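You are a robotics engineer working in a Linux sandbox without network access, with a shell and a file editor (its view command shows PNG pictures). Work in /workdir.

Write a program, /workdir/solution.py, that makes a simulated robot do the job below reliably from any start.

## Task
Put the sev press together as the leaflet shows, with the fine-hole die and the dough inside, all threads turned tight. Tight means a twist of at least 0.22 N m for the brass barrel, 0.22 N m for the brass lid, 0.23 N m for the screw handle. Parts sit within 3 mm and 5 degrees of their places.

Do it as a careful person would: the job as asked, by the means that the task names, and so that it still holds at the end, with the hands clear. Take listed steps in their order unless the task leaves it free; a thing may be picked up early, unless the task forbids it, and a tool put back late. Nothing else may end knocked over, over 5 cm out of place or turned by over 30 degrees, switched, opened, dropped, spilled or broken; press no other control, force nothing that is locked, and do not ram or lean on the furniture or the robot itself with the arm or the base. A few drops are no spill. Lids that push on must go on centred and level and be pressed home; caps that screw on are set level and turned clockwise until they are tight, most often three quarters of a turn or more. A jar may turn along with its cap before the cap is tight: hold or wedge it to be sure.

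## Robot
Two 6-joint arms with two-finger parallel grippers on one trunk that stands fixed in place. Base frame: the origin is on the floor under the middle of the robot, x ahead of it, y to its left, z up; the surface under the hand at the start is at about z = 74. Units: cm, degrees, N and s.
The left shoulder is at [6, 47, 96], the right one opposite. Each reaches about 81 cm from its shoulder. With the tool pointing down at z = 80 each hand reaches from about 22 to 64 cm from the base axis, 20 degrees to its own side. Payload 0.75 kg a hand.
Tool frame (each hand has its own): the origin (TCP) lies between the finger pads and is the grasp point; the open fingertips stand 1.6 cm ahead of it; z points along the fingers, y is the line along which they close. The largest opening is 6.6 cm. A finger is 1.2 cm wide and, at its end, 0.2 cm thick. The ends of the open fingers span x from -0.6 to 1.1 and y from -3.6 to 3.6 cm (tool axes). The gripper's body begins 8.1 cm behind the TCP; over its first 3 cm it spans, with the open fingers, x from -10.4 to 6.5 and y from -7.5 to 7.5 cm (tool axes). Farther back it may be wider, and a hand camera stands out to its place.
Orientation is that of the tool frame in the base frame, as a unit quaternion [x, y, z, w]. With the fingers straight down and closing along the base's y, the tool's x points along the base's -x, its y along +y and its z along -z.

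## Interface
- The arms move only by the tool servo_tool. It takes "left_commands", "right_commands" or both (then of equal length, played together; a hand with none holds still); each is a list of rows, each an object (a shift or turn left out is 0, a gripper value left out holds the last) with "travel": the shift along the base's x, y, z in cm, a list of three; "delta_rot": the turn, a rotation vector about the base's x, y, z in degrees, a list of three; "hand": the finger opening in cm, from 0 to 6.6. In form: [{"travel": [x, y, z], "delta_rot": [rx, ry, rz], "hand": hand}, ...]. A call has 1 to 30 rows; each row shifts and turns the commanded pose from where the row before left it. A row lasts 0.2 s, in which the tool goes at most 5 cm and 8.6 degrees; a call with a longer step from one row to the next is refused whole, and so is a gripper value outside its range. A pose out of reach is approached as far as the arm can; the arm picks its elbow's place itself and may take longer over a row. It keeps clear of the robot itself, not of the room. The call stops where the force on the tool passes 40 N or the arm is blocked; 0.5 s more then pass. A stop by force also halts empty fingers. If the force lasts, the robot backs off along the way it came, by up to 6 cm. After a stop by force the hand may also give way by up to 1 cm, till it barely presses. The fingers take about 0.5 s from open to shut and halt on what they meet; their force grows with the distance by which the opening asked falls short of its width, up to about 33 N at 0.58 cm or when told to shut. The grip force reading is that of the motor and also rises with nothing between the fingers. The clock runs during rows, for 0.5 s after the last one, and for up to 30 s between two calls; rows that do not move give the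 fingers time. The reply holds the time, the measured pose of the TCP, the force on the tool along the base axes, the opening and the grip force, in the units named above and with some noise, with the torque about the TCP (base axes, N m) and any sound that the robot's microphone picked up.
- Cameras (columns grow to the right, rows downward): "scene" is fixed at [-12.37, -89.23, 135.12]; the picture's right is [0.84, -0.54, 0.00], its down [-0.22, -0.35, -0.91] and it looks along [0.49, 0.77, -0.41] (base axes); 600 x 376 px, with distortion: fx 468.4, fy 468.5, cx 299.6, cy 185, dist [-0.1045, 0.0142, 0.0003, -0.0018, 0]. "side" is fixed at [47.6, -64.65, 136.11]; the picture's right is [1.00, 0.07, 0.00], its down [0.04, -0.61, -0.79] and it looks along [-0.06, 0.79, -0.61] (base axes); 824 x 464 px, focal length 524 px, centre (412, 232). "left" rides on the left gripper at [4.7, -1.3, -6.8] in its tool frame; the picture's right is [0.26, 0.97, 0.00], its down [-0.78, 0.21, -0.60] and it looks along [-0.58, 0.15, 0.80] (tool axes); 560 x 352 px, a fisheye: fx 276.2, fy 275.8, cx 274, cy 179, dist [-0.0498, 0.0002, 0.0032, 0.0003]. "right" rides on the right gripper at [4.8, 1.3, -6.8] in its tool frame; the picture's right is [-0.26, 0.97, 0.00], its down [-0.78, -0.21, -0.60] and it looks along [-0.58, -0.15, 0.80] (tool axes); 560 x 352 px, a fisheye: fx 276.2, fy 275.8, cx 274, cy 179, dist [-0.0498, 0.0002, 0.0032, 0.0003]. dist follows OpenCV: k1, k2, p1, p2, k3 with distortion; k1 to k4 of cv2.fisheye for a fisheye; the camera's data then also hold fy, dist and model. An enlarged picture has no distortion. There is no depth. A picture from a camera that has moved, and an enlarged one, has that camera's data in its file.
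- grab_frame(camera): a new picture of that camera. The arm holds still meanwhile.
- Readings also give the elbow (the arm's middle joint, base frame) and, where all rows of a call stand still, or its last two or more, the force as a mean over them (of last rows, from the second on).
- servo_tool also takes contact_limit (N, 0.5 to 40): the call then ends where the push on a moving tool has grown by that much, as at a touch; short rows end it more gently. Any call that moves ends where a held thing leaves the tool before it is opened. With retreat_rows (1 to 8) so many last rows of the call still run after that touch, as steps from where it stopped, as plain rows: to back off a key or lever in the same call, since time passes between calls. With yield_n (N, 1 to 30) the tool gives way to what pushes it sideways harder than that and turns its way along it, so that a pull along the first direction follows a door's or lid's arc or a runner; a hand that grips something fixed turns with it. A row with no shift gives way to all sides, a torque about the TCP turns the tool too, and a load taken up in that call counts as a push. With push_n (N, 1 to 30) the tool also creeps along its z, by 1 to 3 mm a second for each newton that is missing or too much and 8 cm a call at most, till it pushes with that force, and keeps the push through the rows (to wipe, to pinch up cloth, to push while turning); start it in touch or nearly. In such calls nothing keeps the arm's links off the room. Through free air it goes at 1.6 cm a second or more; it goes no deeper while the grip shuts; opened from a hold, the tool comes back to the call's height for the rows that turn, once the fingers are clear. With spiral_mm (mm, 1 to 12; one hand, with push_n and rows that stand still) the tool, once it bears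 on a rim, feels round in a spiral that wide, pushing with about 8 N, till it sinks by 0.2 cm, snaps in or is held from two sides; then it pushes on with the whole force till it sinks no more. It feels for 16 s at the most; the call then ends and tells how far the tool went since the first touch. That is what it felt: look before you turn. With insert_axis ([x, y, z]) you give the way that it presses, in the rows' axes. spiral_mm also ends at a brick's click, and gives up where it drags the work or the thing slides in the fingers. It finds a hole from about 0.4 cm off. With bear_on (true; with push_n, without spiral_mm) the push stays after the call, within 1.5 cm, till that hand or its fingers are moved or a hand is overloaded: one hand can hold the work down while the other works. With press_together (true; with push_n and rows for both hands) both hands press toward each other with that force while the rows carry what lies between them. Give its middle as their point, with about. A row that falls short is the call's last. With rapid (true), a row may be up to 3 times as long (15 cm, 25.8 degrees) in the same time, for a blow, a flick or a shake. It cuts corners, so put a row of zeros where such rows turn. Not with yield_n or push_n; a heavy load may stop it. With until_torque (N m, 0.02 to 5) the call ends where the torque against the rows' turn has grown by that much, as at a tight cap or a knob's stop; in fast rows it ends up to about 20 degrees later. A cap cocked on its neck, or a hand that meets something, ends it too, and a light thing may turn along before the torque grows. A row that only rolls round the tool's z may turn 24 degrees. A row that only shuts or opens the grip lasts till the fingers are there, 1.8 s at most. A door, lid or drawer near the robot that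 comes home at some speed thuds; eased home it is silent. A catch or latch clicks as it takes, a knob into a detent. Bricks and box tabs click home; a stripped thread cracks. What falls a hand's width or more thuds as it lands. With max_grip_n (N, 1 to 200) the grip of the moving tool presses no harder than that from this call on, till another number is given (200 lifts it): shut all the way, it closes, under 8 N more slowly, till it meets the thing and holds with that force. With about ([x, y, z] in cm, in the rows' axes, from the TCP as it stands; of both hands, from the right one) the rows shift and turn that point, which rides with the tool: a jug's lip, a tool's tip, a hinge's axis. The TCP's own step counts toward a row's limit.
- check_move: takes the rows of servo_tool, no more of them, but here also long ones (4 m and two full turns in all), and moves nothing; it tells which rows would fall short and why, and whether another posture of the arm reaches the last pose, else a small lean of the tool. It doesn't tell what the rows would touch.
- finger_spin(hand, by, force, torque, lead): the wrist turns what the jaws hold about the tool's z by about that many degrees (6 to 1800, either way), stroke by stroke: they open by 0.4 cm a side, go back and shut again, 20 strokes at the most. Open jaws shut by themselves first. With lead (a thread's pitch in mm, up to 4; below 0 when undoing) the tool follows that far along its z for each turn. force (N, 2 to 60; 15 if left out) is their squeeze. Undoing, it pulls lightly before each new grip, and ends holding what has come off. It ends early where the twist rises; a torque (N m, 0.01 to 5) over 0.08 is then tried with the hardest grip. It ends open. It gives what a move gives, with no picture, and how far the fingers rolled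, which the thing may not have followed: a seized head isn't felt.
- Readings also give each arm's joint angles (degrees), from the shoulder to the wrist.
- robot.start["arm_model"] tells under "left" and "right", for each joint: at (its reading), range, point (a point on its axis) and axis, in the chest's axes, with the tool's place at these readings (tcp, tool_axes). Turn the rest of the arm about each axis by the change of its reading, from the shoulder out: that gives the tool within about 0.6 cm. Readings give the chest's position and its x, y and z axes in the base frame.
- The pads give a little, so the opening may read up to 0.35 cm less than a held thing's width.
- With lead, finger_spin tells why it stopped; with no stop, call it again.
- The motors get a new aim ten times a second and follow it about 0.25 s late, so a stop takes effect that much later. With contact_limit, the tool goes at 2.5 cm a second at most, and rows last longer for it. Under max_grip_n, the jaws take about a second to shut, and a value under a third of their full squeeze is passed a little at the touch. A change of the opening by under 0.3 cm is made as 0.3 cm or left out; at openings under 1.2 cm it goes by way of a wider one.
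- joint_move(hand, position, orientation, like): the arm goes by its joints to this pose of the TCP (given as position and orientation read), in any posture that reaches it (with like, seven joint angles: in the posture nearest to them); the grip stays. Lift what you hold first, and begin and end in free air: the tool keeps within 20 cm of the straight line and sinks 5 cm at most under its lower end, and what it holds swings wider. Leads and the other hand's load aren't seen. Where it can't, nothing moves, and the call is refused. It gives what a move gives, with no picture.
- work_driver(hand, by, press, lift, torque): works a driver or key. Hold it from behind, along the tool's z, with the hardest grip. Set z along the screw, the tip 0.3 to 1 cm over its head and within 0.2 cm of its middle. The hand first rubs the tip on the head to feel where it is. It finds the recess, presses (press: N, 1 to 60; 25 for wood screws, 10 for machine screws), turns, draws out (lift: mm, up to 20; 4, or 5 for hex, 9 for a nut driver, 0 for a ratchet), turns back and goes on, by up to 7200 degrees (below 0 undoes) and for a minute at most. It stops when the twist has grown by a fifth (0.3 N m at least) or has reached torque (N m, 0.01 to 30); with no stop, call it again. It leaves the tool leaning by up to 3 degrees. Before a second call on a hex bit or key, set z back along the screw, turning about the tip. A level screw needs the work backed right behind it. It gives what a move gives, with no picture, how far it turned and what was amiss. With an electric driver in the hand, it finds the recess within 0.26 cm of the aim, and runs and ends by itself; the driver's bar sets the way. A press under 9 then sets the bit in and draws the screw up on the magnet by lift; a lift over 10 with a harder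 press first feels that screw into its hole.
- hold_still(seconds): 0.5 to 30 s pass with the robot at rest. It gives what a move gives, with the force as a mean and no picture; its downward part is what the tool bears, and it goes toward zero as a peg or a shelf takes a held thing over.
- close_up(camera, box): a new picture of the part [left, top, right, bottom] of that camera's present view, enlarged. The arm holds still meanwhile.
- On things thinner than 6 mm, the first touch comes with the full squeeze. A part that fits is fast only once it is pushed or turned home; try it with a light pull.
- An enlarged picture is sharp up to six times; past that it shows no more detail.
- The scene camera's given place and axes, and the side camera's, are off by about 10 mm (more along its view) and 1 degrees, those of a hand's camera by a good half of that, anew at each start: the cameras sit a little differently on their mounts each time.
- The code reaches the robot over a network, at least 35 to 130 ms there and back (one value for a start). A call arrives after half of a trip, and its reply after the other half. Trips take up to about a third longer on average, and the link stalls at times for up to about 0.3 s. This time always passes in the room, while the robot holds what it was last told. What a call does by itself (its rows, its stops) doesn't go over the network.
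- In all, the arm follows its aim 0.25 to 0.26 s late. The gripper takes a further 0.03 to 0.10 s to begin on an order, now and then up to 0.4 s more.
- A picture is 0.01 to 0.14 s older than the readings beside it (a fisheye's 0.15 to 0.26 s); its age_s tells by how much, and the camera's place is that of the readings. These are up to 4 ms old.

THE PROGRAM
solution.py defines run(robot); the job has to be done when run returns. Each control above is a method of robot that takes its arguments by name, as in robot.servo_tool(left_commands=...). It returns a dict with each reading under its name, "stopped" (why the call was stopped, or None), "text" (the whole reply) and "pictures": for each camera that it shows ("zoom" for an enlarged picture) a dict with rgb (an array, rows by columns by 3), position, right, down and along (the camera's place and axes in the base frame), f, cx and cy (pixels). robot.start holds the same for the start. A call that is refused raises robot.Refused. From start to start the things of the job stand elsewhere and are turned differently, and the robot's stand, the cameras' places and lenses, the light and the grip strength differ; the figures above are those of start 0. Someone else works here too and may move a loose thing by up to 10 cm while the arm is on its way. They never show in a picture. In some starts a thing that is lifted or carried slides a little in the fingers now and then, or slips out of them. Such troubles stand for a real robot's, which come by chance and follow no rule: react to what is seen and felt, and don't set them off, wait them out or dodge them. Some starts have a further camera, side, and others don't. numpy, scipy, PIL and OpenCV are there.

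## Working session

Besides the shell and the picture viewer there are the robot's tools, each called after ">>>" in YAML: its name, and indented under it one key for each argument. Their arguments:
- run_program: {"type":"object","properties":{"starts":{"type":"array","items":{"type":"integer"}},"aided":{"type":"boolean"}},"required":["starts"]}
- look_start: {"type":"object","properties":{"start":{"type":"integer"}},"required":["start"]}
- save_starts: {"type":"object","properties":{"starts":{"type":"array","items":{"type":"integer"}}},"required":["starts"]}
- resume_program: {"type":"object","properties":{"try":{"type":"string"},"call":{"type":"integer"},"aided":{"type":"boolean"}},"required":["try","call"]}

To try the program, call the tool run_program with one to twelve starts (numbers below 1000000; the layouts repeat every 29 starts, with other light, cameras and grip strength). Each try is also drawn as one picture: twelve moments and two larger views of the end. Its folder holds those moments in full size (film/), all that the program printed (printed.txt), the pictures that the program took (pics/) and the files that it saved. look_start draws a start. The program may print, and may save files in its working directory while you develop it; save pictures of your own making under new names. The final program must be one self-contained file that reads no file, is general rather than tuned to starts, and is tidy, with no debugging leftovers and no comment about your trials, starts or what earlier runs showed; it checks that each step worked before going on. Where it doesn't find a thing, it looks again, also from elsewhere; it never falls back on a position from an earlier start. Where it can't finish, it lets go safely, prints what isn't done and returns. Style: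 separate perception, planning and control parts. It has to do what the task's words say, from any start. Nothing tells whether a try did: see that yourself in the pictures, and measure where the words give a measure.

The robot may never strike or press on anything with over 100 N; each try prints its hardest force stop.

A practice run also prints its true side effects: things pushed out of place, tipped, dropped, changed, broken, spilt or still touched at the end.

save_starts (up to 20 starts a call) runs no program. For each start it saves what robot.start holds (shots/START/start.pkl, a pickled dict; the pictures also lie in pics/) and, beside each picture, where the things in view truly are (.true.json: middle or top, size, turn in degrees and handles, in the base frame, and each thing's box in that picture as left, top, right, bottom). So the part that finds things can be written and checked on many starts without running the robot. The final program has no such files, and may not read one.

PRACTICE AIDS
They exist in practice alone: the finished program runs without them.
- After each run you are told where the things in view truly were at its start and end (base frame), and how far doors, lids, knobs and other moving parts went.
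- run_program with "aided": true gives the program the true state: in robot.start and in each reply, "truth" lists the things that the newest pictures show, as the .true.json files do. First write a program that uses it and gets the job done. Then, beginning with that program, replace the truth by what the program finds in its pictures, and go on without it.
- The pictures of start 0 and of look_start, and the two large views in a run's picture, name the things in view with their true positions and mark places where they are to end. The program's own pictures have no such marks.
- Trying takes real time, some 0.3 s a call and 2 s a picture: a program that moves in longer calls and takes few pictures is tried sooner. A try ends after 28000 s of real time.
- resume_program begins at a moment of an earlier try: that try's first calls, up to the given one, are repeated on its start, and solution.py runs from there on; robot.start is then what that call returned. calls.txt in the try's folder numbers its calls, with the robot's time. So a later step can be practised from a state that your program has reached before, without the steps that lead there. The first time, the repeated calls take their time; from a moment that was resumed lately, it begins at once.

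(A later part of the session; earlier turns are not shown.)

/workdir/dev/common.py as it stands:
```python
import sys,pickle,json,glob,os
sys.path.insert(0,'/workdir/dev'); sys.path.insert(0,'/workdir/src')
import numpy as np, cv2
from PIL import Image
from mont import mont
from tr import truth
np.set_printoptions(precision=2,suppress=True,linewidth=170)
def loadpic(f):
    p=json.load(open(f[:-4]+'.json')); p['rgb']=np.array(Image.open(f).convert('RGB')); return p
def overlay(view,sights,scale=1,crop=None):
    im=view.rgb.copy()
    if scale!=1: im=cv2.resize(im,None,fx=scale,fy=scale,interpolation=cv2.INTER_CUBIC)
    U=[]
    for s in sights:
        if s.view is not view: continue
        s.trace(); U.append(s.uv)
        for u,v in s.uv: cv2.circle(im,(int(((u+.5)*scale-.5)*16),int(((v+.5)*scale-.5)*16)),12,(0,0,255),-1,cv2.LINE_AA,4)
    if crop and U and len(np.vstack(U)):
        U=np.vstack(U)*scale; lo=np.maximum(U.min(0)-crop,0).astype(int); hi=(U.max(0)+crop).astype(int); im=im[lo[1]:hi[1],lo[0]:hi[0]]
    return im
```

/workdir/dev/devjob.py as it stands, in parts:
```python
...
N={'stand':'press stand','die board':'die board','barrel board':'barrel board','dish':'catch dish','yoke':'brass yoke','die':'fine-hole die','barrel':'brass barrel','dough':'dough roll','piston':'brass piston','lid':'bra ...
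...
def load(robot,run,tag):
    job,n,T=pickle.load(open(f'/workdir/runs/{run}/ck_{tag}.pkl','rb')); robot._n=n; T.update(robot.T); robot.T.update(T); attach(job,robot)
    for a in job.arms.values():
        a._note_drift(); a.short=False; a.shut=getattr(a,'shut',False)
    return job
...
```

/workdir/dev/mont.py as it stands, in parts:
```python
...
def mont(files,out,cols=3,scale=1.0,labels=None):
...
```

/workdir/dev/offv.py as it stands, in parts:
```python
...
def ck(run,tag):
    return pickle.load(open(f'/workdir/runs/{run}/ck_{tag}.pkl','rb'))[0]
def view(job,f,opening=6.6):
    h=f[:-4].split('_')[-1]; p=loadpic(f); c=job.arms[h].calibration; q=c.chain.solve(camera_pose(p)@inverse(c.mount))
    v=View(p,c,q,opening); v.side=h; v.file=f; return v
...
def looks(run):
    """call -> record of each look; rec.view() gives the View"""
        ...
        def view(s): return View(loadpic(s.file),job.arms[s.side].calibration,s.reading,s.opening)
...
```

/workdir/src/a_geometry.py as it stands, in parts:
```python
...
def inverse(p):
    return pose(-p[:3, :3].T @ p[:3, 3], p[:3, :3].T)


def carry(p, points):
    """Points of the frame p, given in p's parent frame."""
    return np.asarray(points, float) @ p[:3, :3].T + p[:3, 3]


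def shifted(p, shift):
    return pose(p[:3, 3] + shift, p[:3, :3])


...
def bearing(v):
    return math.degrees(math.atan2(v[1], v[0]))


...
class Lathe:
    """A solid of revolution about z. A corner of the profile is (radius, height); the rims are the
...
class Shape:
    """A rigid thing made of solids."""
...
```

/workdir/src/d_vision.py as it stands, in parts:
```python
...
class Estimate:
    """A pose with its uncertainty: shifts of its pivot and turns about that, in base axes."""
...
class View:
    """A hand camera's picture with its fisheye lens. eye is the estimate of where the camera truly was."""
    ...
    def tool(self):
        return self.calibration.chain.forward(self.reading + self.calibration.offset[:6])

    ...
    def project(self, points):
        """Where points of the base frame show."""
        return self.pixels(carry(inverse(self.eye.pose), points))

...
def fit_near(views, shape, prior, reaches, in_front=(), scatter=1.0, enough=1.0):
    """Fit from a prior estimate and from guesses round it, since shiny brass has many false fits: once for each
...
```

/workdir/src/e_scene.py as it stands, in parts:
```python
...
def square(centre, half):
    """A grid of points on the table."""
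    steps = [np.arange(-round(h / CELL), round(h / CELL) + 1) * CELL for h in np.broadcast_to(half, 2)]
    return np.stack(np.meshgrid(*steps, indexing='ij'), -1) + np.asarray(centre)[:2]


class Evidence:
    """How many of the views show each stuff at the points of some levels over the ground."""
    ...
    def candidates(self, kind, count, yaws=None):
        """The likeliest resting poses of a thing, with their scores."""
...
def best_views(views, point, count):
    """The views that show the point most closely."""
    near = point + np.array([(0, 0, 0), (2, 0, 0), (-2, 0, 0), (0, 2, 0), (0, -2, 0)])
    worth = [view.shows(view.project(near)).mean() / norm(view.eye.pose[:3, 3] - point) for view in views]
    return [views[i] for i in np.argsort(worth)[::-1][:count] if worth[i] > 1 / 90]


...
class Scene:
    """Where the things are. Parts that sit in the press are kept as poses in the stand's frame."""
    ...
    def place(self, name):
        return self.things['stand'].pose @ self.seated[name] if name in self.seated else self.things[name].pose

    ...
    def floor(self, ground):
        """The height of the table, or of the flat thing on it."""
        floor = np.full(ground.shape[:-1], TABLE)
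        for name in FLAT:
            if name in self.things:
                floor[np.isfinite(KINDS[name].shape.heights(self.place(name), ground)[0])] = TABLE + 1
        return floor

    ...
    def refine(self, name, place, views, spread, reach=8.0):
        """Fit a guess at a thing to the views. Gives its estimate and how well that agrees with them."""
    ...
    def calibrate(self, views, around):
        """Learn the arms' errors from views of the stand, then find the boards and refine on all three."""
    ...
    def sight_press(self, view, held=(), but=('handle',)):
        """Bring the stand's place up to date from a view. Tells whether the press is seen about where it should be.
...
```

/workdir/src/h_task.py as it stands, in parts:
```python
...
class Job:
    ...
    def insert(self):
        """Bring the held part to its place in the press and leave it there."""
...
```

View /workdir/runs/038_start7/film.png

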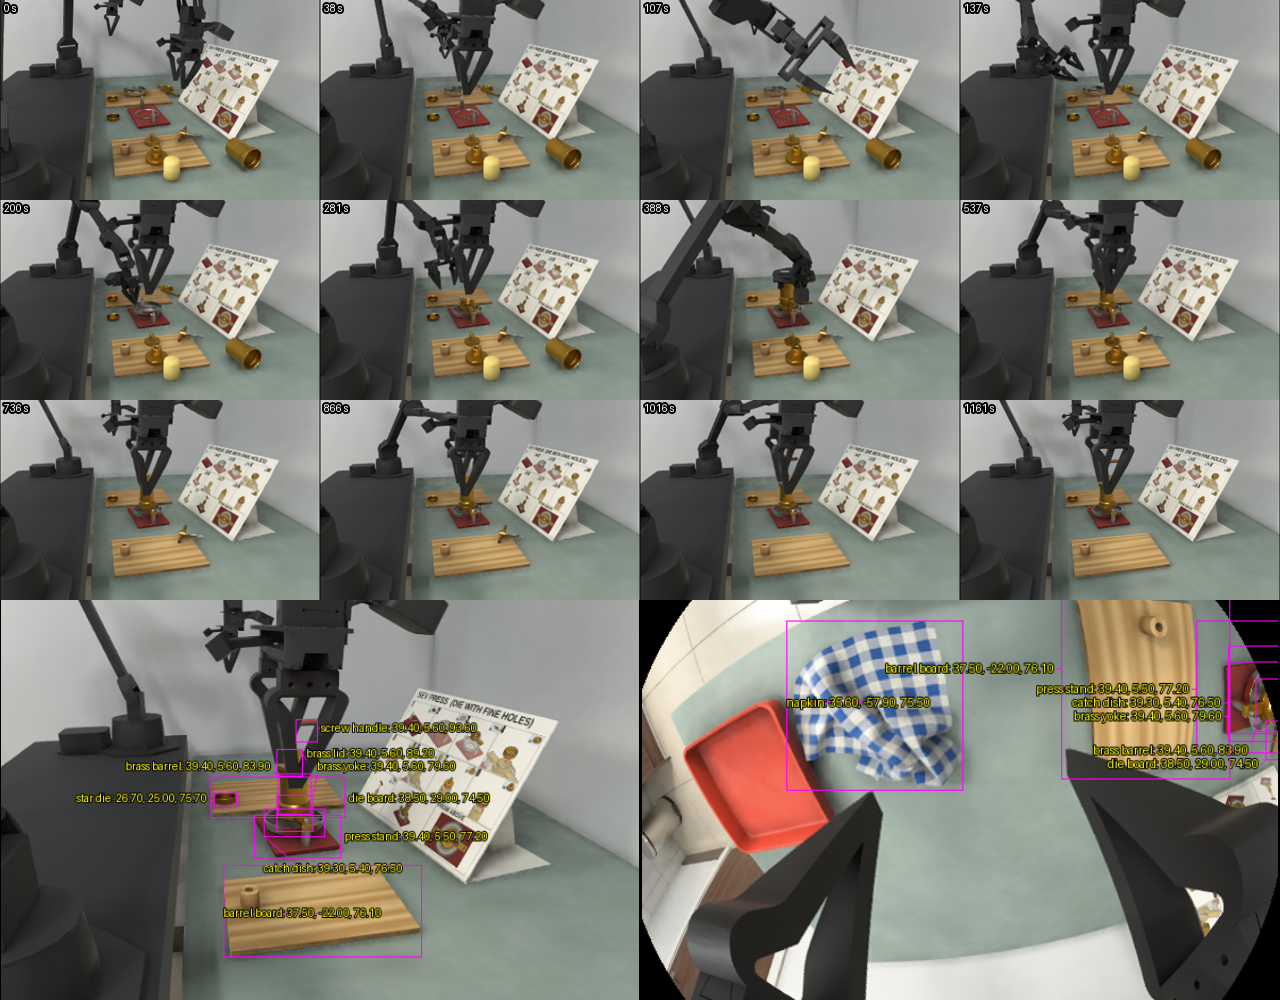

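```bash
cd /workdir && ls runs/038_start12/ov*dough* runs/038_start7/ov*dough* && cat dev/mont.py && python dev/mont.py /tmp/m.jpg 2 0.6 runs/038_start12/ov0378_press_dough.jpg runs/038_start7/ov0344_press_dough.jpg runs/037_start25/ov0314_press_dough.jpg $(ls runs/038_start8/ov*press_dough* | tail -1); sed -n 1,274p src/d_vision.py
```

```text
runs/038_start12/ov0343_check_dough.jpg
runs/038_start12/ov0346_check_dough.jpg
runs/038_start12/ov0360_press_dough.jpg
runs/038_start12/ov0369_press_dough.jpg
runs/038_start12/ov0378_press_dough.jpg
runs/038_start7/ov0323_check_dough.jpg
runs/038_start7/ov0325_check_dough.jpg
runs/038_start7/ov0334_press_dough.jpg
runs/038_start7/ov0340_press_dough.jpg
runs/038_start7/ov0344_press_dough.jpg
import sys
from PIL import Image, ImageDraw
def mont(files,out,cols=3,scale=1.0,labels=None):
    ims=[Image.open(f).convert('RGB') if isinstance(f,str) else Image.fromarray(f) for f in files]
    w=max(i.width for i in ims); h=max(i.height for i in ims)
    w=int(w*scale);h=int(h*scale)
    rows=(len(ims)+cols-1)//cols
    M=Image.new('RGB',(cols*w,rows*h))
    for k,i in enumerate(ims):
        i=i.resize((int(i.width*scale),int(i.height*scale)),Image.LANCZOS)
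        ImageDraw.Draw(i).text((3,3),labels[k] if labels else (files[k][-30:] if isinstance(files[k],str) else str(k)),fill=(255,0,255))
        M.paste(i,((k%cols)*w,(k//cols)*h))
    M.save(out)
if __name__=='__main__':
    mont(sys.argv[4:],sys.argv[1],int(sys.argv[2]),float(sys.argv[3]))
from c_models import *  # DEV

# ======================================================================================
# Perception, part 1: pictures, and fitting the things' edges to them.
# ======================================================================================

EDGE_SLACK = 2.5

# Each stuff's hues, as a line in (log red/green, log green/blue) from the table's hue, and their scatter.
HUES = {'table': ((-0.03, 0.0), (0.0, 0.02), 0.035), 'grey': ((0.07, -0.04), (0.17, 0.03), 0.035),
        'wood': ((0.22, 0.21), (0.35, 0.39), 0.04), 'dough': ((0.1, 0.33), (0.26, 0.54), 0.04),
        'brass': ((0.27, 0.7), (0.55, 2.2), 0.075), 'red': ((0.45, 0.02), (1.1, 0.1), 0.06),
        'brown': ((0.5, 0.27), (0.75, 0.45), 0.055)}
STUFFS = list(HUES)


def camera_pose(picture):
    axes = np.array([picture['right'], picture['down'], picture['along']]).T
    return pose(picture['position'], Rotation.from_matrix(axes).as_matrix())


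def sample(image, uv, how=cv2.INTER_LINEAR):
    """The image's values at pixel positions of any array shape; the last axis holds the channels."""
    flat = uv.reshape(-1, 2).astype(np.float32)
    count = len(flat)
    if not count:
        return np.zeros(uv.shape[:-1] + (image.shape[2] if image.ndim == 3 else 1,), np.float32)
    flat = np.vstack([flat, np.zeros((-count % 1024, 2), np.float32)]).reshape(-1, 1024, 2)
    values = cv2.remap(image, flat, None, how)
    return values.reshape(flat.shape[0] * 1024, -1)[:count].reshape(*uv.shape[:-1], -1)


class Estimate:
    """A pose with its uncertainty: shifts of its pivot and turns about that, in base axes."""

    def __init__(self, guess, spread=None, pivot=(0, 0, 0), axes=None):
        self.pose, self.guess, self.pivot = guess.copy(), guess.copy(), np.array(pivot, float)
        self.weight = self.covariance = None
        if spread is not None:
            spread = np.asarray(spread, float)
            self.covariance = np.diag(spread ** 2) if spread.ndim == 1 else spread
            if axes is not None:
                frame = np.kron(np.eye(2), axes)
                self.covariance = frame @ self.covariance @ frame.T
            self.weight = np.linalg.inv(self.covariance)

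    @property
    def centre(self):
        return carry(self.pose, self.pivot)

    @property
    def offset(self):
        return np.r_[self.centre - carry(self.guess, self.pivot), turn_vector(self.pose[:3, :3] @ self.guess[:3, :3].T)]

    def step(self, change):
        self.pose = shifted(turned(self.pose, change[3:], self.centre), change[:3])


class Calibration:
    """What an arm's readings miss: an offset of each joint, and of the hand camera on its mount."""

    def __init__(self, chain, mount):
        self.chain, self.mount = chain, mount
        self.offset = np.zeros(12)
        self.weight = np.diag(1 / np.array([1.2, 0.6, 0.7, 2.5, 2.5, 2.5, 0.5, 0.5, 0.9, 0.4, 0.4, 0.3]) ** 2)
        self.covariance = np.linalg.inv(self.weight)

    def step(self, change):
        self.offset = self.offset + change

    def camera(self, reading):
        return self.chain.forward(reading + self.offset[:6]) @ self.mount @ pose(self.offset[6:9], turn(self.offset[9:]))

    def gradient(self, reading):
        """The camera's shift and turn per unit of each offset."""
        camera = self.camera(reading)
        return np.c_[self.chain.jacobian(reading + self.offset[:6], camera[:3, 3]), np.kron(np.eye(2), camera[:3, :3])]


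class View:
    """A hand camera's picture with its fisheye lens. eye is the estimate of where the camera truly was."""

    def __init__(self, picture, calibration, reading, opening=6.6):
        self.rgb = np.asarray(picture['rgb'])
        self.height, self.width = self.rgb.shape[:2]
        self.calibration, self.reading = calibration, reading
        self.eye = Estimate(calibration.camera(reading))
        self.focal = np.array([picture['f'], picture['fy']], float)
        self.middle = np.array([picture['cx'], picture['cy']], float)
        self.dist = np.asarray(picture['dist'], float)
        self.usable, self.lit = self._masks(opening)
        self._slopes = {}

    def _masks(self, opening):
        """Where the picture is clear of the hand's own fingers and of the lens's rim; and where it is not dark."""
        fingers = np.zeros(self.rgb.shape[:2], np.uint8)
        sections = [(z, *finger_section(z)) for z in np.linspace(1.6, -6.4, 11)]
        for side, pair in itertools.product((-1, 1), zip(sections, sections[1:])):
            corners = [(x, side * (opening / 2 + y), z) for z, left, right, thick in pair for x in (left, right) for y in (0.2, thick)]
            outline = self.pixels(carry(inverse(self.eye.pose) @ self.tool, corners))
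            cv2.fillConvexPoly(fingers, cv2.convexHull(outline.astype(np.int32)), 1)
        smooth = cv2.GaussianBlur(self.rgb, (0, 0), 1.5).astype(int)
        dark = (smooth.max(2) < 85 + 80 * fingers) & (smooth.max(2) - smooth.min(2) < 18 + 6 * fingers)
        dark = cv2.morphologyEx(dark.astype(np.uint8), cv2.MORPH_OPEN, np.ones((7, 7), np.uint8))
        rows, columns = np.indices(fingers.shape)
        rim = np.hypot(columns - self.middle[0], rows - self.middle[1]) > 0.95 * self.focal[0]
        blind = dark * (cv2.dilate(fingers, np.ones((31, 31), np.uint8)) | rim)
        return [np.pad(1 - cv2.dilate(mask, np.ones((9, 9), np.uint8))[2:-2, 2:-2], 2) for mask in (blind, dark)]

    def stuffs(self):
        """For each pixel, 1 + the index of the stuff that it shows; 0 where it is dark or a finger is in the way."""
        light = np.log(cv2.GaussianBlur(self.rgb, (0, 0), 0.8).astype(np.float32) + 6)
        hue = light[..., :2] - light[..., 1:]
        table, some = np.array([-0.05, 0.05]), hue[::4, ::4][self.lit[::4, ::4] > 0]
        for width in (0.06, 0.05, 0.04, 0.03):
            weight = np.exp(-0.5 * ((some - table) ** 2).sum(1) / width ** 2) * (some[:, 0] < 0.02)
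            table = (weight @ some + 20 * table) / (weight.sum() + 20)
        misses = []
        for start, end, scatter in HUES.values():
            along, off = np.subtract(end, start, dtype=np.float32), hue - (table + start).astype(np.float32)
            share = np.clip(off @ along / (along @ along), 0, 1)
            misses.append(np.linalg.norm(off - share[..., None] * along, axis=-1) / scatter)
        return (np.argmin(misses, 0) + 1).astype(np.uint8) * self.lit

    @property
    def tool(self):
        return self.calibration.chain.forward(self.reading + self.calibration.offset[:6])

    def pixels(self, points):
        """Where points of the camera's frame show."""
        x, y, z = points[..., 0], points[..., 1], points[..., 2]
        r = np.hypot(x, y) + 1e-9
        a = np.minimum(np.arctan2(r, z), 1.5)
        k, s = self.dist, a * a
        scale = a * (1 + s * (k[0] + s * (k[1] + s * (k[2] + s * k[3])))) / r
        return np.stack([x * scale, y * scale], -1) * self.focal + self.middle

    def project(self, points):
        """Where points of the base frame show."""
        return self.pixels(carry(inverse(self.eye.pose), points))

    def shows(self, uv):
        return sample(self.usable, np.clip(uv, -9, 9999))[..., 0] > 0

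    def slope(self, uv, normals, blur):
        """The change of colour per pixel across the normals."""
        if blur not in self._slopes:
            smooth = cv2.GaussianBlur(np.sqrt(self.rgb.astype(np.float32)), (0, 0), blur)
            self._slopes[blur] = [cv2.Sobel(smooth, cv2.CV_32F, *order, scale=blur / 8) for order in ((1, 0), (0, 1))]
        du, dv = self._slopes[blur]
        return np.linalg.norm(sample(du, uv) * normals[..., :1] + sample(dv, uv) * normals[..., 1:], axis=-1)


class Sight:
    """One thing in one view; in_front lists the (shape, estimate) pairs that may hide it."""

    def __init__(self, view, shape, estimate, in_front=()):
        self.view, self.shape, self.estimate, self.in_front = view, shape, estimate, in_front
        self.points = np.zeros((0, 3))
        self.agreement = 0.0

    def trace(self, spacing=4.0):
        """Choose points on the edges that should show, about so many pixels apart."""
        view, place = self.view, self.estimate.pose
        eye = view.eye.pose[:3, 3]
        step = float(np.clip(spacing * norm(self.estimate.centre - eye) / view.focal[0], 0.1, 1.0))
        points, tangents = self.shape.edges(carry(inverse(place), eye), step)
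        world = carry(place, points)
        uv = view.project(world)
        keep = view.shows(uv)
        for shape, other in self.in_front:
            if other is not self.estimate and keep.any():
                back = inverse(other.pose)
                keep[keep] = ~shape.hides(carry(back, eye), carry(back, world[keep]))
        self.points, self.uv = points[keep], uv[keep]
        along = unit(view.project(carry(place, self.points + 0.01 * tangents[keep])) - self.uv)
        self.normals = np.c_[-along[:, 1], along[:, 0]]

    def search(self, reach):
        """Find the picture's strongest edges within reach of each point, across its own edge."""
        self.trace()
        blur = 0.8 if reach < 10 else 1.5
        offsets = np.arange(-reach, reach + 0.1, 0.5 if reach < 10 else 1.0)
        uv = self.uv[:, None] + offsets[:, None] * self.normals[:, None]
        slope = self.view.slope(uv, self.normals[:, None], blur)
        before, here, after = slope[:, :-2], slope[:, 1:-1], slope[:, 2:]
        peaks = np.where((here > before) & (here >= after) & self.view.shows(uv[:, 1:-1]), here, 0)
        where = offsets[1:-1] + 0.5 * (offsets[1] - offsets[0]) * (after - before) / np.maximum(2 * here - before - after, 1e-6)
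        best = np.argsort(-peaks, axis=1)[:, :5]
        strength = np.take_along_axis(peaks, best, 1) ** 2
        self.strength = strength / (strength + 0.25 ** 2)
        self.found = np.where(strength > 0, np.take_along_axis(where, best, 1), 0)

    def pull(self, blur):
        """For each point: its miss in pixels, its weight, and the miss's gradient in the base frame."""
        view = self.view
        world = carry(self.estimate.pose, self.points)
        local = carry(inverse(view.eye.pose), world)
        uv = view.pixels(local)
        gradient = np.stack([((view.pixels(local + 0.01 * e) - uv) * self.normals).sum(1) for e in np.eye(3)], 1) * 100
        misses = self.found - ((uv - self.uv) * self.normals).sum(1, keepdims=True)
        chance = self.strength * np.exp(-0.5 * (misses / blur) ** 2)
        total = chance.sum(1)
        self.agreement = float(chance.max(1).mean()) if len(total) else 0.0
        miss = (chance * misses).sum(1) / np.maximum(total, 1e-9)
        return world, miss, total / (total + 0.15), gradient @ view.eye.pose[:3, :3].T


def fit(sights, reach=8.0, calibrate=False):
    """Move the uncertain estimates of things and cameras till the things' edges lie on the pictures' edges.
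    With calibrate, each camera is tied to its arm's calibration, which is fitted as well."""
    views = list(dict.fromkeys(sight.view for sight in sights))
    free = [sight.estimate for sight in sights] + [view.eye for view in views]
    free += [view.calibration for view in views if calibrate]
    spans, size = {}, 0
    for estimate in free:
        if estimate.weight is not None and estimate not in spans:
            spans[estimate] = np.arange(size, size + len(estimate.weight))
            size += len(estimate.weight)
    ties = {view.eye: view for view in views if calibrate}
    for stage in [reach / 2 ** i for i in range(4) if reach / 2 ** i > 4] + [4.0, 3.0]:
        for sight in sights:
            sight.search(stage)
        for blur in np.geomspace(stage / 2, max(stage / 5, 0.8), 5):
            matrix, vector = np.zeros((size, size)), np.zeros(size)
            for estimate, span in spans.items():
                rows = np.eye(len(span))
                if estimate in ties:
                    calibration, reading = ties[estimate].calibration, ties[estimate].reading
                    estimate.guess = calibration.camera(reading)
                    rows, span = np.c_[rows, -calibration.gradient(reading)], np.r_[span, spans[calibration]]
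                matrix[np.ix_(span, span)] += rows.T @ estimate.weight @ rows
                vector[span] -= rows.T @ estimate.weight @ estimate.offset
            for sight in sights:
                world, miss, weight, gradient = sight.pull(blur)
                moved = [(e, sign) for e, sign in ((sight.estimate, 1), (sight.view.eye, -1)) if e in spans]
                if moved:
                    rows = np.hstack([sign * np.c_[gradient, np.radians(np.cross(world - e.centre, gradient))]
                                      for e, sign in moved])
                    span = np.concatenate([spans[e] for e, _ in moved])
                    weight = weight / (EDGE_SLACK * blur) ** 2
                    matrix[np.ix_(span, span)] += rows.T @ (rows * weight[:, None])
                    vector[span] += rows.T @ (miss * weight)
            change = np.linalg.solve(matrix, vector)
            for estimate, span in spans.items():
                estimate.step(change[span])
    covariance = np.linalg.inv(matrix)
    for estimate, span in spans.items():
        estimate.covariance = covariance[np.ix_(span, span)]


def agreement(sights):
    """The share of the sights' edge points that lie on an edge of their picture."""
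    counts = np.array([len(sight.points) for sight in sights])
    return float(counts @ [sight.agreement for sight in sights] / max(counts.sum(), 30))


def fit_near(views, shape, prior, reaches, in_front=(), scatter=1.0, enough=1.0):
    """Fit from a prior estimate and from guesses round it, since shiny brass has many false fits: once for each
    of the reaches, or till the agreement is enough. Gives the best estimate and its agreement, less a little for
    straying from the prior."""
    chance, best, top = np.random.default_rng(0), None, -np.inf
    for count, reach in enumerate(reaches):
        estimate = Estimate(prior.guess, prior.covariance, prior.pivot)
        estimate.step(scatter * min(count, 1) * chance.multivariate_normal(np.zeros(6), prior.covariance))
        sights = [Sight(view, shape, estimate, in_front) for view in views]
        fit(sights, reach)
        score = agreement(sights) - 0.004 * estimate.offset @ estimate.weight @ estimate.offset
        if score > top:
            best, top = estimate, score
        if top > enough:
            break
    return best, top
```

View /tmp/m.jpg

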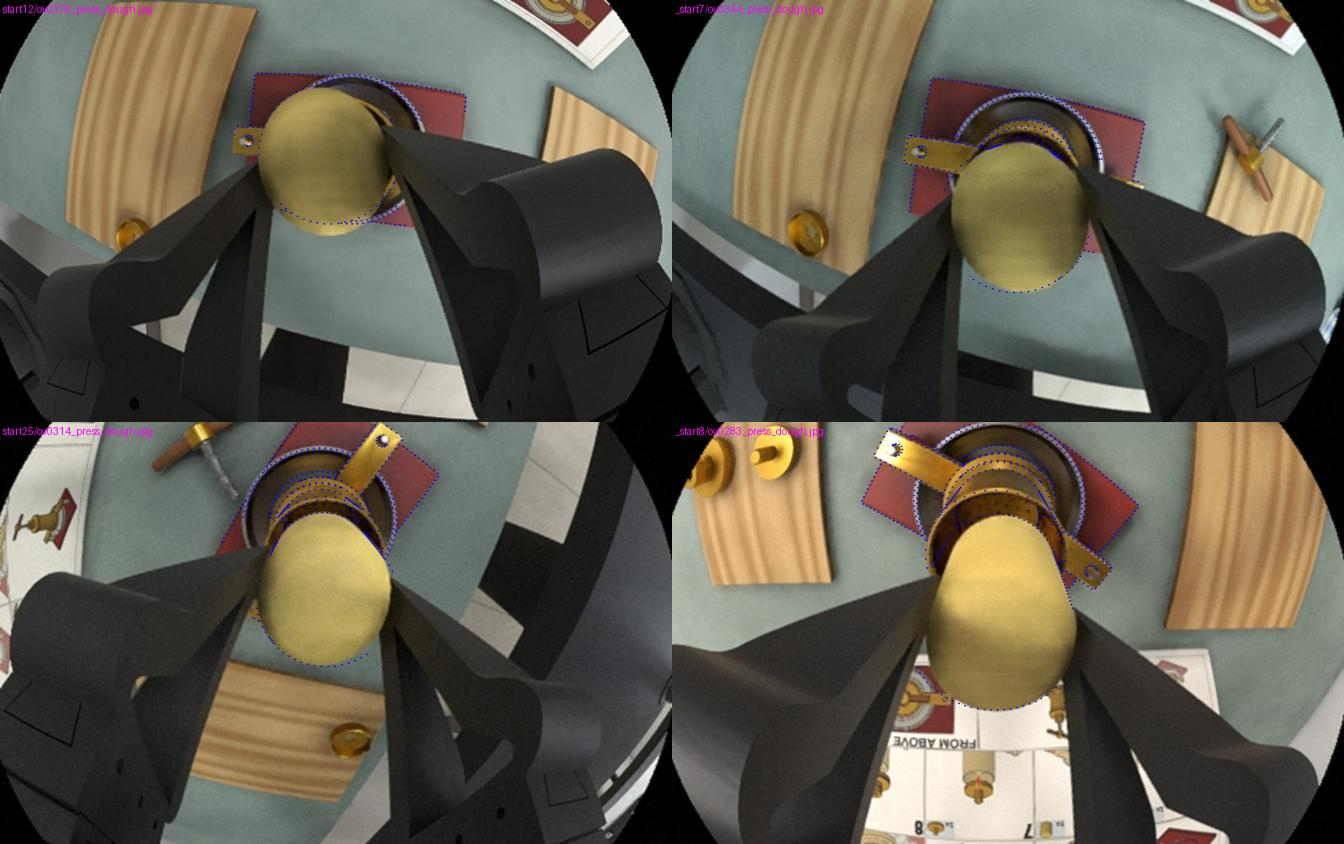

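```bash
cd /workdir && cat > dev/t3.py <<'E'
import sys,glob
sys.path.insert(0,'/workdir/dev')
from offv import *
D=[]
for d in sorted(glob.glob(f'/workdir/runs/03[78]_*')):
    run=d.split('/')[-1]
    try: L=looks(run)
    except Exception as e: continue
    cs=[c for c in L if L[c].grasp and L[c].grasp[0]=='dough']
    if len(cs)<3 or run=='037_start8': continue
    for c in cs[-3:]:
        r=L[c]; v=r.view(); sc=r.scene; T=r.T
        g=v.tool@r.grasp[1]
        sc.sight_press(v,[(DOUGH,Estimate(g))])
        t=np.array(T['dough roll']['centre'])-[*T['press stand']['centre'][:2],74]+sc.place('stand')[:3,3]
        D.append((run,c,v,shifted(g,t-carry(g,2.8*Z)),r.grasp[2].tilt))
def dough(a,b,R=2.1,H=5.6):
    ts=np.radians([0,22,45,68,90])
    lo=[(R-a+a*np.sin(t),b-b*np.cos(t)) for t in ts]
    P=[(0,0)]+lo+[(r,H-z) for r,z in lo[::-1]]+[(0,H)]
    return Shape(Lathe(P,[],'dough',range(1,len(P)-1)))
for a,b,R,H in [(.6,.6,2.1,5.6),(.8,.8,2.1,5.6),(1,1,2.1,5.6),(1.2,1.2,2.1,5.6),(1.2,.8,2.1,5.6),(1.6,.8,2.1,5.6),(2.0,.8,2.1,5.6),(1.6,1.1,2.1,5.6),(.8,1.2,2.1,5.6)]:
    S=dough(a,b,R,H); sc=[];E=[]
    for run,c,v,p,tilt in D:
        e,s=fit_near([v],S,Estimate(p,[.25,.25,.25,1.5,1.5,1],2.8*Z),(8,12))
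        sc.append(s); E.append(carry(inverse(v.eye.pose),e.centre)-carry(inverse(v.eye.pose),carry(p,2.8*Z)))
    E=np.array(E); print(a,b,R,H,'score %.3f'%np.mean(sc),'mean',E.mean(0),'sd',E.std(0),flush=True)
E
timeout 500 python dev/t3.py; grep -n "class Lathe" -A62 src/a_geometry.py
```

```text
0.6 0.6 2.1 5.6 score 0.589 mean [-0.02  0.01  0.15] sd [0.14 0.08 0.14]
0.8 0.8 2.1 5.6 score 0.575 mean [-0.03  0.05  0.1 ] sd [0.13 0.08 0.14]
1 1 2.1 5.6 score 0.539 mean [-0.04  0.07  0.01] sd [0.13 0.08 0.13]
1.2 1.2 2.1 5.6 score 0.507 mean [-0.05  0.07 -0.08] sd [0.11 0.07 0.13]
1.2 0.8 2.1 5.6 score 0.557 mean [-0.03  0.06  0.04] sd [0.14 0.07 0.14]
1.6 0.8 2.1 5.6 score 0.556 mean [-0.03  0.07  0.08] sd [0.15 0.06 0.17]
2.0 0.8 2.1 5.6 score 0.552 mean [-0.02  0.07  0.06] sd [0.14 0.07 0.16]
1.6 1.1 2.1 5.6 score 0.518 mean [-0.05  0.08 -0.05] sd [0.14 0.09 0.15]
0.8 1.2 2.1 5.6 score 0.519 mean [-0.03  0.05 -0.03] sd [0.1  0.07 0.12]
90:class Lathe:
91-    """A solid of revolution about z. A corner of the profile is (radius, height); the rims are the
92-    indices of the corners that show as an edge. Soft corners show only where they make the outline."""
93-
94-    def __init__(self, profile, rims, stuff='brass', soft=()):
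95-        self.profile, self.rims, self.stuff, self.soft = np.array(profile, float), rims, stuff, soft
96-        r, z = self.profile[:, 0].max(), self.profile[:, 1]
97-        self.corners = np.array(list(itertools.product((-r, r), (-r, r), (z.min(), z.max()))))
98-
99-    def skin(self):
100-        dense = np.vstack([np.linspace(a, b, int(norm(b - a) / 1.5) + 2) for a, b in zip(self.profile, self.profile[1:])])
101-        return np.array([r * heading(a) + z * Z for r, z in np.unique(dense, axis=0) for a in range(0, 360, 30 if r > 1 else 90)])
102-
103-    def edges(self, eye, step):
104-        """Points and tangents of the rims and of the outline as seen from the eye."""
105-        points, tangents = [np.zeros((0, 3))], [np.zeros((0, 3))]
106-        for index in (*self.rims, *self.soft):
107-            r, z = self.profile[index]
108-            a = np.linspace(0, 2 * np.pi, max(12, int(2 * np.pi * r / step)), endpoint=False)
109-            if index in self.soft:
110-                outward = eye[0] * np.cos(a) + eye[1] * np.sin(a) - r
111-                facing = [dz * outward - dr * (eye[2] - z) for dr, dz in np.diff(self.profile[index - 1:index + 2], axis=0)]
112-                a = a[facing[0] * facing[1] < 0]
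113-            points.append(np.c_[r * np.cos(a), r * np.sin(a), np.full(len(a), z)])
114-            tangents.append(np.c_[-np.sin(a), np.cos(a), np.zeros(len(a))])
115-        reach, toward = math.hypot(eye[0], eye[1]) + 1e-9, math.atan2(eye[1], eye[0])
116-        for (r0, z0), (r1, z1) in zip(self.profile[:-1], self.profile[1:]):
117-            if z1 - z0 < (0.1 if self.soft else 0.3):
118-                continue
119-            cosine = (r0 + (r1 - r0) / (z1 - z0) * (eye[2] - z0)) / reach
120-            if abs(cosine) >= 1:
121-                continue
122-            count = max(2, int((z1 - z0) / step))
123-            share = ((np.arange(count) + 0.5) / count)[:, None]
124-            for a in (toward + math.acos(cosine), toward - math.acos(cosine)):
125-                start = np.array([r0 * math.cos(a), r0 * math.sin(a), z0])
126-                end = np.array([r1 * math.cos(a), r1 * math.sin(a), z1])
127-                points.append(start + share * (end - start))
128-                tangents.append(np.tile(unit(end - start), (count, 1)))
129-        return np.vstack(points), np.vstack(tangents)
130-
131-    def hit(self, o, d):
132-        """The multiple of each ray d from o at which it first meets the solid (inf if never)."""
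133-        dz = np.where(np.abs(d[:, 2]) < 1e-9, 1e-9, d[:, 2])
134-        flat, mixed = d[:, 0] ** 2 + d[:, 1] ** 2, o[0] * d[:, 0] + o[1] * d[:, 1]
135-        base = o[0] ** 2 + o[1] ** 2
136-        best = np.full(len(d), np.inf)
137-        for (r0, z0), (r1, z1) in zip(self.profile[:-1], self.profile[1:]):
138-            if abs(z1 - z0) < 1e-6:
139-                t = (z0 - o[2]) / dz
140-                r2 = base + 2 * t * mixed + t * t * flat
141-                on = (t > 0) & (r2 >= min(r0, r1) ** 2) & (r2 <= max(r0, r1) ** 2)
142-                best = np.where(on, np.minimum(best, t), best)
143-                continue
144-            slope = (r1 - r0) / (z1 - z0)
145-            at_eye = r0 + slope * (o[2] - z0)
146-            a = flat - (slope * dz) ** 2
147-            a = np.where(np.abs(a) < 1e-12, 1e-12, a)
148-            b = mixed - at_eye * slope * dz
149-            square = b * b - a * (base - at_eye ** 2)
150-            root = np.sqrt(np.maximum(square, 0))
151-            for t in ((-b - root) / a, (-b + root) / a):
152-                z = o[2] + t * dz
```

```bash
cd /workdir && cat dev/ed.py; cat dev/sv.py | head -40; ls runs/038*/views* runs/038*/dump*; grep -n "no way" -B2 -A2 runs/038*/log.txt | cut -c1-200 | head -40
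```

```text
def sub(f,a,b,n=1):
    s=open(f).read(); assert s.count(a)>=1,(f,a[:60]); assert n!=1 or s.count(a)==1,(f,a[:60],s.count(a)); open(f,'w').write(s.replace(a,b))
def between(f,a,b,new):
    s=open(f).read(); i=s.index(a); j=s.index(b,i) if b else len(s); open(f,'w').write(s[:i]+new+s[j:])
a,b,c,d,e,f,g,h=['/workdir/src/'+n+'.py' for n in 'a_geometry b_kinematics c_models d_vision e_scene f_plan g_control h_task'.split()]
"""load survey data"""
from common import *
from d_vision import *
from basic import rpose
import glob
def load(s):
    f=sorted(glob.glob(f'/workdir/runs/*_start{s}/survey.pkl'))[-1]
    d,T,st=pickle.load(open(f,'rb')); cal={}
    for h in('left','right'):
        ch=Chain(st,h); cal[h]=Calibration(ch,inverse(rpose(st,h))@camera_pose(st['pictures'][h]))
    V=[]
    for h,q,p in d:
        c=cal[h]; q=c.chain.solve(camera_pose(p)@inverse(c.mount)); v=View(p,c,q); v.side=h; V.append(v)
    return V,cal,T
SH={'press stand':STAND,'catch dish':DISH,'brass yoke':YOKE,'fine-hole die':DIE,'star die':DIE,'brass piston':PISTON,'brass lid':LID,'die board':DIE_BOARD,'barrel board':BARREL_BOARD,'dough roll':DOUGH,'brass barrel':BARREL,'screw handle':HANDLE}
def tpose(t): return upright(np.array(t['centre'][:2]+[t['foot_top_z'][0]]),t['yaw'])
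runs/038_start1/views0046.pkl
runs/038_start11/views0045.pkl
runs/038_start11/views0066.pkl
runs/038_start11/views0073.pkl
runs/038_start11/views0079.pkl
runs/038_start11/views0085.pkl
runs/038_start11/views0091.pkl
runs/038_start11/views0097.pkl
runs/038_start11/views0104.pkl
runs/038_start11/views0110.pkl
runs/038_start11/views0129.pkl
runs/038_start12/views0044.pkl
runs/038_start12/views0621.pkl
runs/038_start3/views0044.pkl
runs/038_start7/dump0248.pkl
runs/038_start7/views0044.pkl
runs/038_start7/views0074.pkl
runs/038_start7/views0080.pkl
runs/038_start8/views0044.pkl
runs/038_start8/views0460.pkl
runs/038_start7/log.txt-77-244 lined up  barrel at [ 0.08 -0.09 11.47] tilt 0.8
runs/038_start7/log.txt-78-245 lowered height=0.04 barrel at [-0.12  0.09 10.44] tilt 0.4
runs/038_start7/log.txt:79:248 no way 
runs/038_start7/log.txt:80:248 no way 
runs/038_start7/log.txt-81-250 inspect score=(0.52, 0.54) off=[0. 0. 0.] lean=0.00 barrel at [ 0.   0.  10.4] tilt 0.0 | err [-0.1  0.  -0. ] truetilt 0
runs/038_start7/log.txt-82-250 stroke side=left tilt=0 arc=300 lead=-0.00 turns=0.00
--
runs/038_start8/log.txt-176-444 inspect score=(0.64, 0.65) off=[0. 0. 0.] lean=0.00 lid at [-0.01 -0.   15.23] tilt 0.0 | err [-0.01 -0.    0.03] truetilt 0
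runs/038_start8/log.txt-177-CK handle call 444 t 779.4
runs/038_start8/log.txt:178:444 PRINT Trying again: there is no way to take the handle.
runs/038_start8/log.txt-179-460 search what=handle point=[ 32.03 -21.76] found=['handle']
runs/038_start8/log.txt-180-460 move side=right tilt=24 hop=True cost=7.89
```

```bash
cd /workdir && cat src/g_control.py
```

```text
from f_plan import *  # DEV

# ======================================================================================
# Control: one arm, moved along paths of true joint angles.
# ======================================================================================

DEAD_BAND = np.array([0.26, 0.53, 0.38, 0.1, 0.08, 0.24])   # degrees by which a moving joint trails its aim
STIFFNESS = np.array([0.7, 1.8, 2.2, 0.4, 0.7, 0.18])        # N m per degree
WEIGHTS = np.array([1.3, 1.3, 2.2])   # N at the elbow, the wrist and the hand that the motors leave to the joints


def steps_between(poses):
    """The shifts and the rotation vectors from each pose to the next."""
    turns = poses[1:, :3, :3] @ np.swapaxes(poses[:-1, :3, :3], 1, 2)
    return np.diff(poses[:, :3, 3], axis=0), Rotation.from_matrix(turns).as_rotvec(degrees=True)


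class Arm:
    def __init__(self, robot, side):
        self.robot, self.side = robot, side
        self.chain = Chain(robot.start, side)
        self.emptied = self.shut = False
        self._read(robot.start)
        mount = inverse(self.chain.forward(self.reading)) @ camera_pose(robot.start['pictures'][side])
        self.calibration = Calibration(self.chain, mount)
        self.aim, self.way = self.chain.forward(self.reading), np.zeros(6)
        self._note_drift()

    def _read(self, reply):
        """Take in a reply. The coarse joint readings are refined by the reading of the tool's pose."""
        side = self.side
        coarse = np.array(reply[side + '_joint angles'], float)[JOINTS]
        have = self.chain.forward(coarse)
        read = pose(reply[side + '_position'], Rotation.from_quat(reply[side + '_orientation']).as_matrix())
        noise = np.array([0.005] * 3 + [0.05] * 3)
        miss = np.r_[read[:3, 3] - have[:3, 3], turn_vector(read @ inverse(have))] / noise
        rows = self.chain.jacobian(coarse, have[:3, 3]) / noise[:, None]
        self.reading = coarse + np.linalg.solve(rows.T @ rows + np.eye(6) / 0.05 ** 2, rows.T @ miss)
        self.opening = float(reply[side + '_opening'])
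        self.force, self.torque = np.array(reply[side + '_contact_force']), np.array(reply[side + '_torque'])
        self.stopped = reply.get('stopped') or ''
        self.bound, self.short = 'torque' in self.stopped, 'out of reach' in reply.get('text', '')
        self.emptied |= 'left the tool' in self.stopped

    @property
    def q(self):
        return self.reading + self.calibration.offset[:6]

    @property
    def tool(self):
        return self.chain.forward(self.q)

    def look(self):
        picture = self.robot.grab_frame(camera=self.side)['pictures'][self.side]
        return View(picture, self.calibration, self.reading.copy(), self.opening)

    def send(self, aims, rest=1, hand=None, **options):
        """Take the command through these poses, one a row. Tells whether all rows ran."""
        marks = [self.aim]
        for aim in aims:
            start = marks[-1]
            shift, spin = aim[:3, 3] - start[:3, 3], turn_vector(aim @ inverse(start))
            parts = int(max(norm(shift) / 4.8, norm(spin) / 8.4)) + 1
            marks += [pose(start[:3, 3] + s * shift, turn(s * spin) @ start[:3, :3]) for s in np.arange(1, parts + 1) / parts]
        marks += [marks[-1]] * rest
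        rows = [{'travel': shift.round(5).tolist(), 'delta_rot': spin.round(5).tolist()}
                for shift, spin in zip(*steps_between(np.array(marks)))]
        if hand is not None:
            rows[0]['hand'] = float(hand)
        for first in range(0, len(rows), 30):
            self._read(self.robot.servo_tool(**{self.side + '_commands': rows[first:first + 30]}, **options))
            self.aim = marks[min(first + 30, len(rows))]
            if self.stopped or (self.short and 'until_torque' in options):
                self.goal, self.way, self.drift = self.q, np.zeros(6), (np.zeros(3), np.eye(3))
                self.aim = self.chain.forward(self.reading) if self.stopped else self._aim_for(self.q)
                return False
        return True

    def _command(self, q):
        """The command under which the joints, sagging under the arm's weight, rest at these true angles."""
        tool, points, axes = self.chain.links(q)
        loads = np.array([points[2], points[3], (points[3] + tool[:3, 3]) / 2])
        levers = (np.cross(loads[:, None] - points, -Z) * axes).sum(-1) / 100
        return self.chain.forward(q - self.calibration.offset[:6] - WEIGHTS @ levers / STIFFNESS)

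    def _aim_for(self, q):
        plain, (shift, spin) = self._command(q), self.drift
        return pose(plain[:3, 3] + shift, plain[:3, :3] @ spin)

    def _note_drift(self):
        """In free air: how far the aim is off the tool, beyond what weight and friction explain."""
        plain = self._command(self.q + DEAD_BAND * self.way)
        self.drift, self.goal = (self.aim[:3, 3] - plain[:3, 3], plain[:3, :3].T @ self.aim[:3, :3]), self.q

    def _lead(self, goals, push=None):
        """The aims that bring the joints to these true angles. In free air, it goes by how far they trail now;
        in touch, by how far they trailed before, and adds what makes the push (a force and its point in the tool)."""
        if push is None:
            self._note_drift()
        aims, turned_at = [], self.goal
        for goal in goals:
            moved = np.abs(goal - turned_at) > 0.06
            self.way = np.where(moved, np.sign(goal - turned_at), self.way)
            turned_at = np.where(moved, goal, turned_at)
            aims.append(self._aim_for(goal + DEAD_BAND * self.way + (0 if push is None else self._bend(goal, *push))))
        self.goal = goals[-1]
        return aims

    def _bend(self, q, force, point):
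        """How far the joints give under a force at a point of the tool."""
        lever = np.degrees(self.chain.jacobian(q, carry(self.chain.forward(q), point))[:3]) / 100
        return np.asarray(force) @ lever / STIFFNESS

    def follow(self, path, pace=1.0, push=None, **options):
        """Go along a path of joint angles, easing in and out. A pace of 1 is 17 cm or 35 degrees a second."""
        path = np.vstack([self.q if push is None else self.goal, path])
        shift, spin = steps_between(self.chain.forward(path))
        spans = np.maximum(np.linalg.norm(shift, axis=1) / 3.4, np.linalg.norm(spin, axis=1) / 7.0) / pace
        times = np.r_[0, np.cumsum(spans + 1e-6)]
        pieces = int(times[-1] / 23) + 1
        for piece in range(pieces):
            count = int(times[-1] / pieces) + 2
            speed = np.minimum(1, np.minimum(np.arange(count) + 1, count - np.arange(count)) / 2)
            at = (piece + np.cumsum(speed) / speed.sum()) * times[-1] / pieces
            goals = np.stack([np.interp(at, times, joint) for joint in path.T], 1)
            if not self.send(self._lead(goals, push), **options):
                return False
        return True

    def glide(self, goal, pace=0.4, **options):
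        """Go straight to a pose."""
        path = straight(self.chain, self.tool, goal)
        return path is not None and self.follow(path, pace, **options)

    def rise(self, height):
        """Go straight up, or swing up from the shoulder where the arm is too short for that."""
        path = straight(self.chain, self.tool, shifted(self.tool, height * Z))
        return self.follow([self.q - height * np.eye(6)[1]] if path is None else path, 0.3)

    def bear(self, tools, push, **options):
        """Aim at these poses, one a row, while touching something."""
        path = self.chain.solve(np.array(tools))
        return bool(np.isfinite(path).all()) and self.send(self._lead(path, push), **options)

    def relax(self):
        """Take all strain off what the hand touches."""
        self.way, self.goal = np.zeros(6), self.q
        return self.send([self._aim_for(self.q)], rest=0)

    def settle(self, goal, point=(0, 0, 0), within=0.1):
        """Work against the joints' friction till the point of the tool stands where it does at the goal pose.
        A joint that moves at all lands a little off, so only those move that are worth it."""
        target, scale = carry(goal, point), 1 / np.array([within, within, 0.2, 0.9, 0.9, 0.9])
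        for _ in range(7):
            here = carry(self.tool, point)
            miss = np.r_[target - here, turn_vector(goal @ inverse(self.tool))] * scale
            rows = self.chain.jacobian(self.q, here) * scale[:, None]
            best, least = None, min(0.8 * miss @ miss, miss @ miss - 0.5)
            for moved in itertools.product((0, 1), repeat=6):
                change = np.linalg.solve((rows * moved).T @ (rows * moved) + 0.1 * np.eye(6), (rows * moved).T @ miss)
                scatter = DEAD_BAND * np.where(change * self.way > 0, 0.25, 0.4) * moved
                left = np.sum((miss - rows @ change) ** 2) + np.sum((rows * scatter) ** 2)
                if left < least:
                    best, least = change, left
            if best is None or not self.send(self._lead([self.q + best]), rest=0):
                break
        self._note_drift()
        return norm((target - carry(self.tool, point))[:2])

    def grip(self, opening, force=200):
        self.emptied, self.shut = False, opening == 0
        return self.send([self.aim], rest=0, hand=opening, max_grip_n=force)
```

```bash
cd /workdir && cat > dev/t3.py <<'E'
import sys,glob
sys.path.insert(0,'/workdir/dev')
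from offv import *
from mont import mont
def sviews(f):
    raw,cal,sc,T=pickle.load(open(f,'rb')); V=[]
    for left,q,rgb,fo,mid,dist in raw:
        v=View(dict(rgb=rgb,f=fo[0],fy=fo[1],cx=mid[0],cy=mid[1],dist=dist),cal['left' if left else 'right'],q); V.append(v)
    return V,cal,sc,T
if __name__=='__main__':
  for run,name in (('038_start3','barrel'),('038_start11','dish')):
    V,cal,sc,T=sviews(sorted(glob.glob(f'/workdir/runs/{run}/views*'))[0])
    job=ck(run,'dish') if name=='dish' else None
    sc=Scene(); sc.calibrate(V,np.array([*T['press stand']['centre'][:2],75.2]))
    st=sc.place('stand')[:3,3]
    t=np.array(T[N[name]]['centre'])-[*T['press stand']['centre'][:2],74]+st
    ground=square(st,(26,58)); ev=Evidence(V,ground,sc.floor(ground),(0.4,1.2,2.2,3.4,5.0))
    print(run,name,t,T[N[name]])
    for s,place,rest,period in ev.candidates(KINDS[name],6):
        near=best_views(V,place[:3,3]+1.5*Z,6)
        e,score=sc.refine(name,place@rest,near,[0.7,0.7,0.5,8,8,8],10)
        print('  %.2f'%s,place[:3,3],period,'%.0f'%bearing(place[:3,0]),len(near),'->%.2f'%score,e.centre)
    ims=[]
    for v in best_views(V,t,4): 
        u=v.project(t).astype(int); im=np.pad(v.rgb,((90,90),(90,90),(0,0))); ims.append(im[u[1]:u[1]+180,u[0]:u[0]+180]); 
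    if name=='dish':
        p=job.scene.place('dish')[:3,3]; print(p)
        for v in best_views(V,p,4):
            u=v.project(p).astype(int); im=np.pad(v.rgb,((90,90),(90,90),(0,0))); ims.append(im[u[1]:u[1]+180,u[0]:u[0]+180])
    mont(ims,f'/tmp/{name}.jpg',4,1.6)
mont(['/tmp/barrel.jpg','/tmp/dish.jpg'],'/tmp/m.jpg',1) if __name__=='__main__' else 0
E
timeout 500 python dev/t3.py
```

```text
038_start3 barrel [31.74 -2.22 77.04] {'name': 'brass barrel', 'centre': [31.7, -2.4, 77.0], 'size': [6.4, 6.4, 8.6], 'yaw': 172.0, 'tilt': 93, 'foot_top_z': [72.8, 81.2]}
  0.51 [32.04  0.18 74.  ] 360 -96 6 ->0.26 [31.88  0.21 77.07]
  0.46 [ 46.54 -21.32  75.  ] 0 0 6 ->0.17 [ 46.52 -20.99  79.  ]
  0.44 [ 46.04 -21.82  75.  ] 360 84 6 ->0.10 [ 46.29 -22.22  77.72]
  0.44 [65.54 41.18 74.  ] 0 0 6 ->0.20 [65.24 41.03 78.6 ]
  0.42 [64.54 40.18 74.  ] 360 36 6 ->0.15 [65.01 40.26 76.18]
  0.37 [42.54 23.68 75.  ] 360 -120 6 ->0.06 [42.33 23.6  78.17]
038_start11 dish [39.01 37.64 76.35] {'name': 'catch dish', 'centre': [38.2, 37.7, 76.3], 'size': [11.8, 11.8, 2.7], 'yaw': -90.0, 'tilt': 0, 'foot_top_z': [75.0, 77.7]}
  0.61 [39.61 37.84 75.  ] 0 0 4 ->0.50 [39.37 37.72 76.15]
  0.41 [62.11 22.34 74.  ] 0 0 6 ->0.16 [62.7  21.46 75.19]
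  0.38 [ 27.61 -48.66  74.  ] 0 0 2 ->0.30 [ 27.65 -49.25  74.93]
  0.37 [ 39.11 -48.66  74.  ] 0 0 3 ->0.36 [ 38.67 -49.45  75.14]
  0.35 [ 35.61 -48.66  74.  ] 0 0 2 ->0.46 [ 35.22 -48.33  75.35]
  0.35 [62.11 13.84 74.  ] 0 0 6 ->0.17 [62.82 14.03 75.48]
[ 34.95 -47.53  74.08]
```

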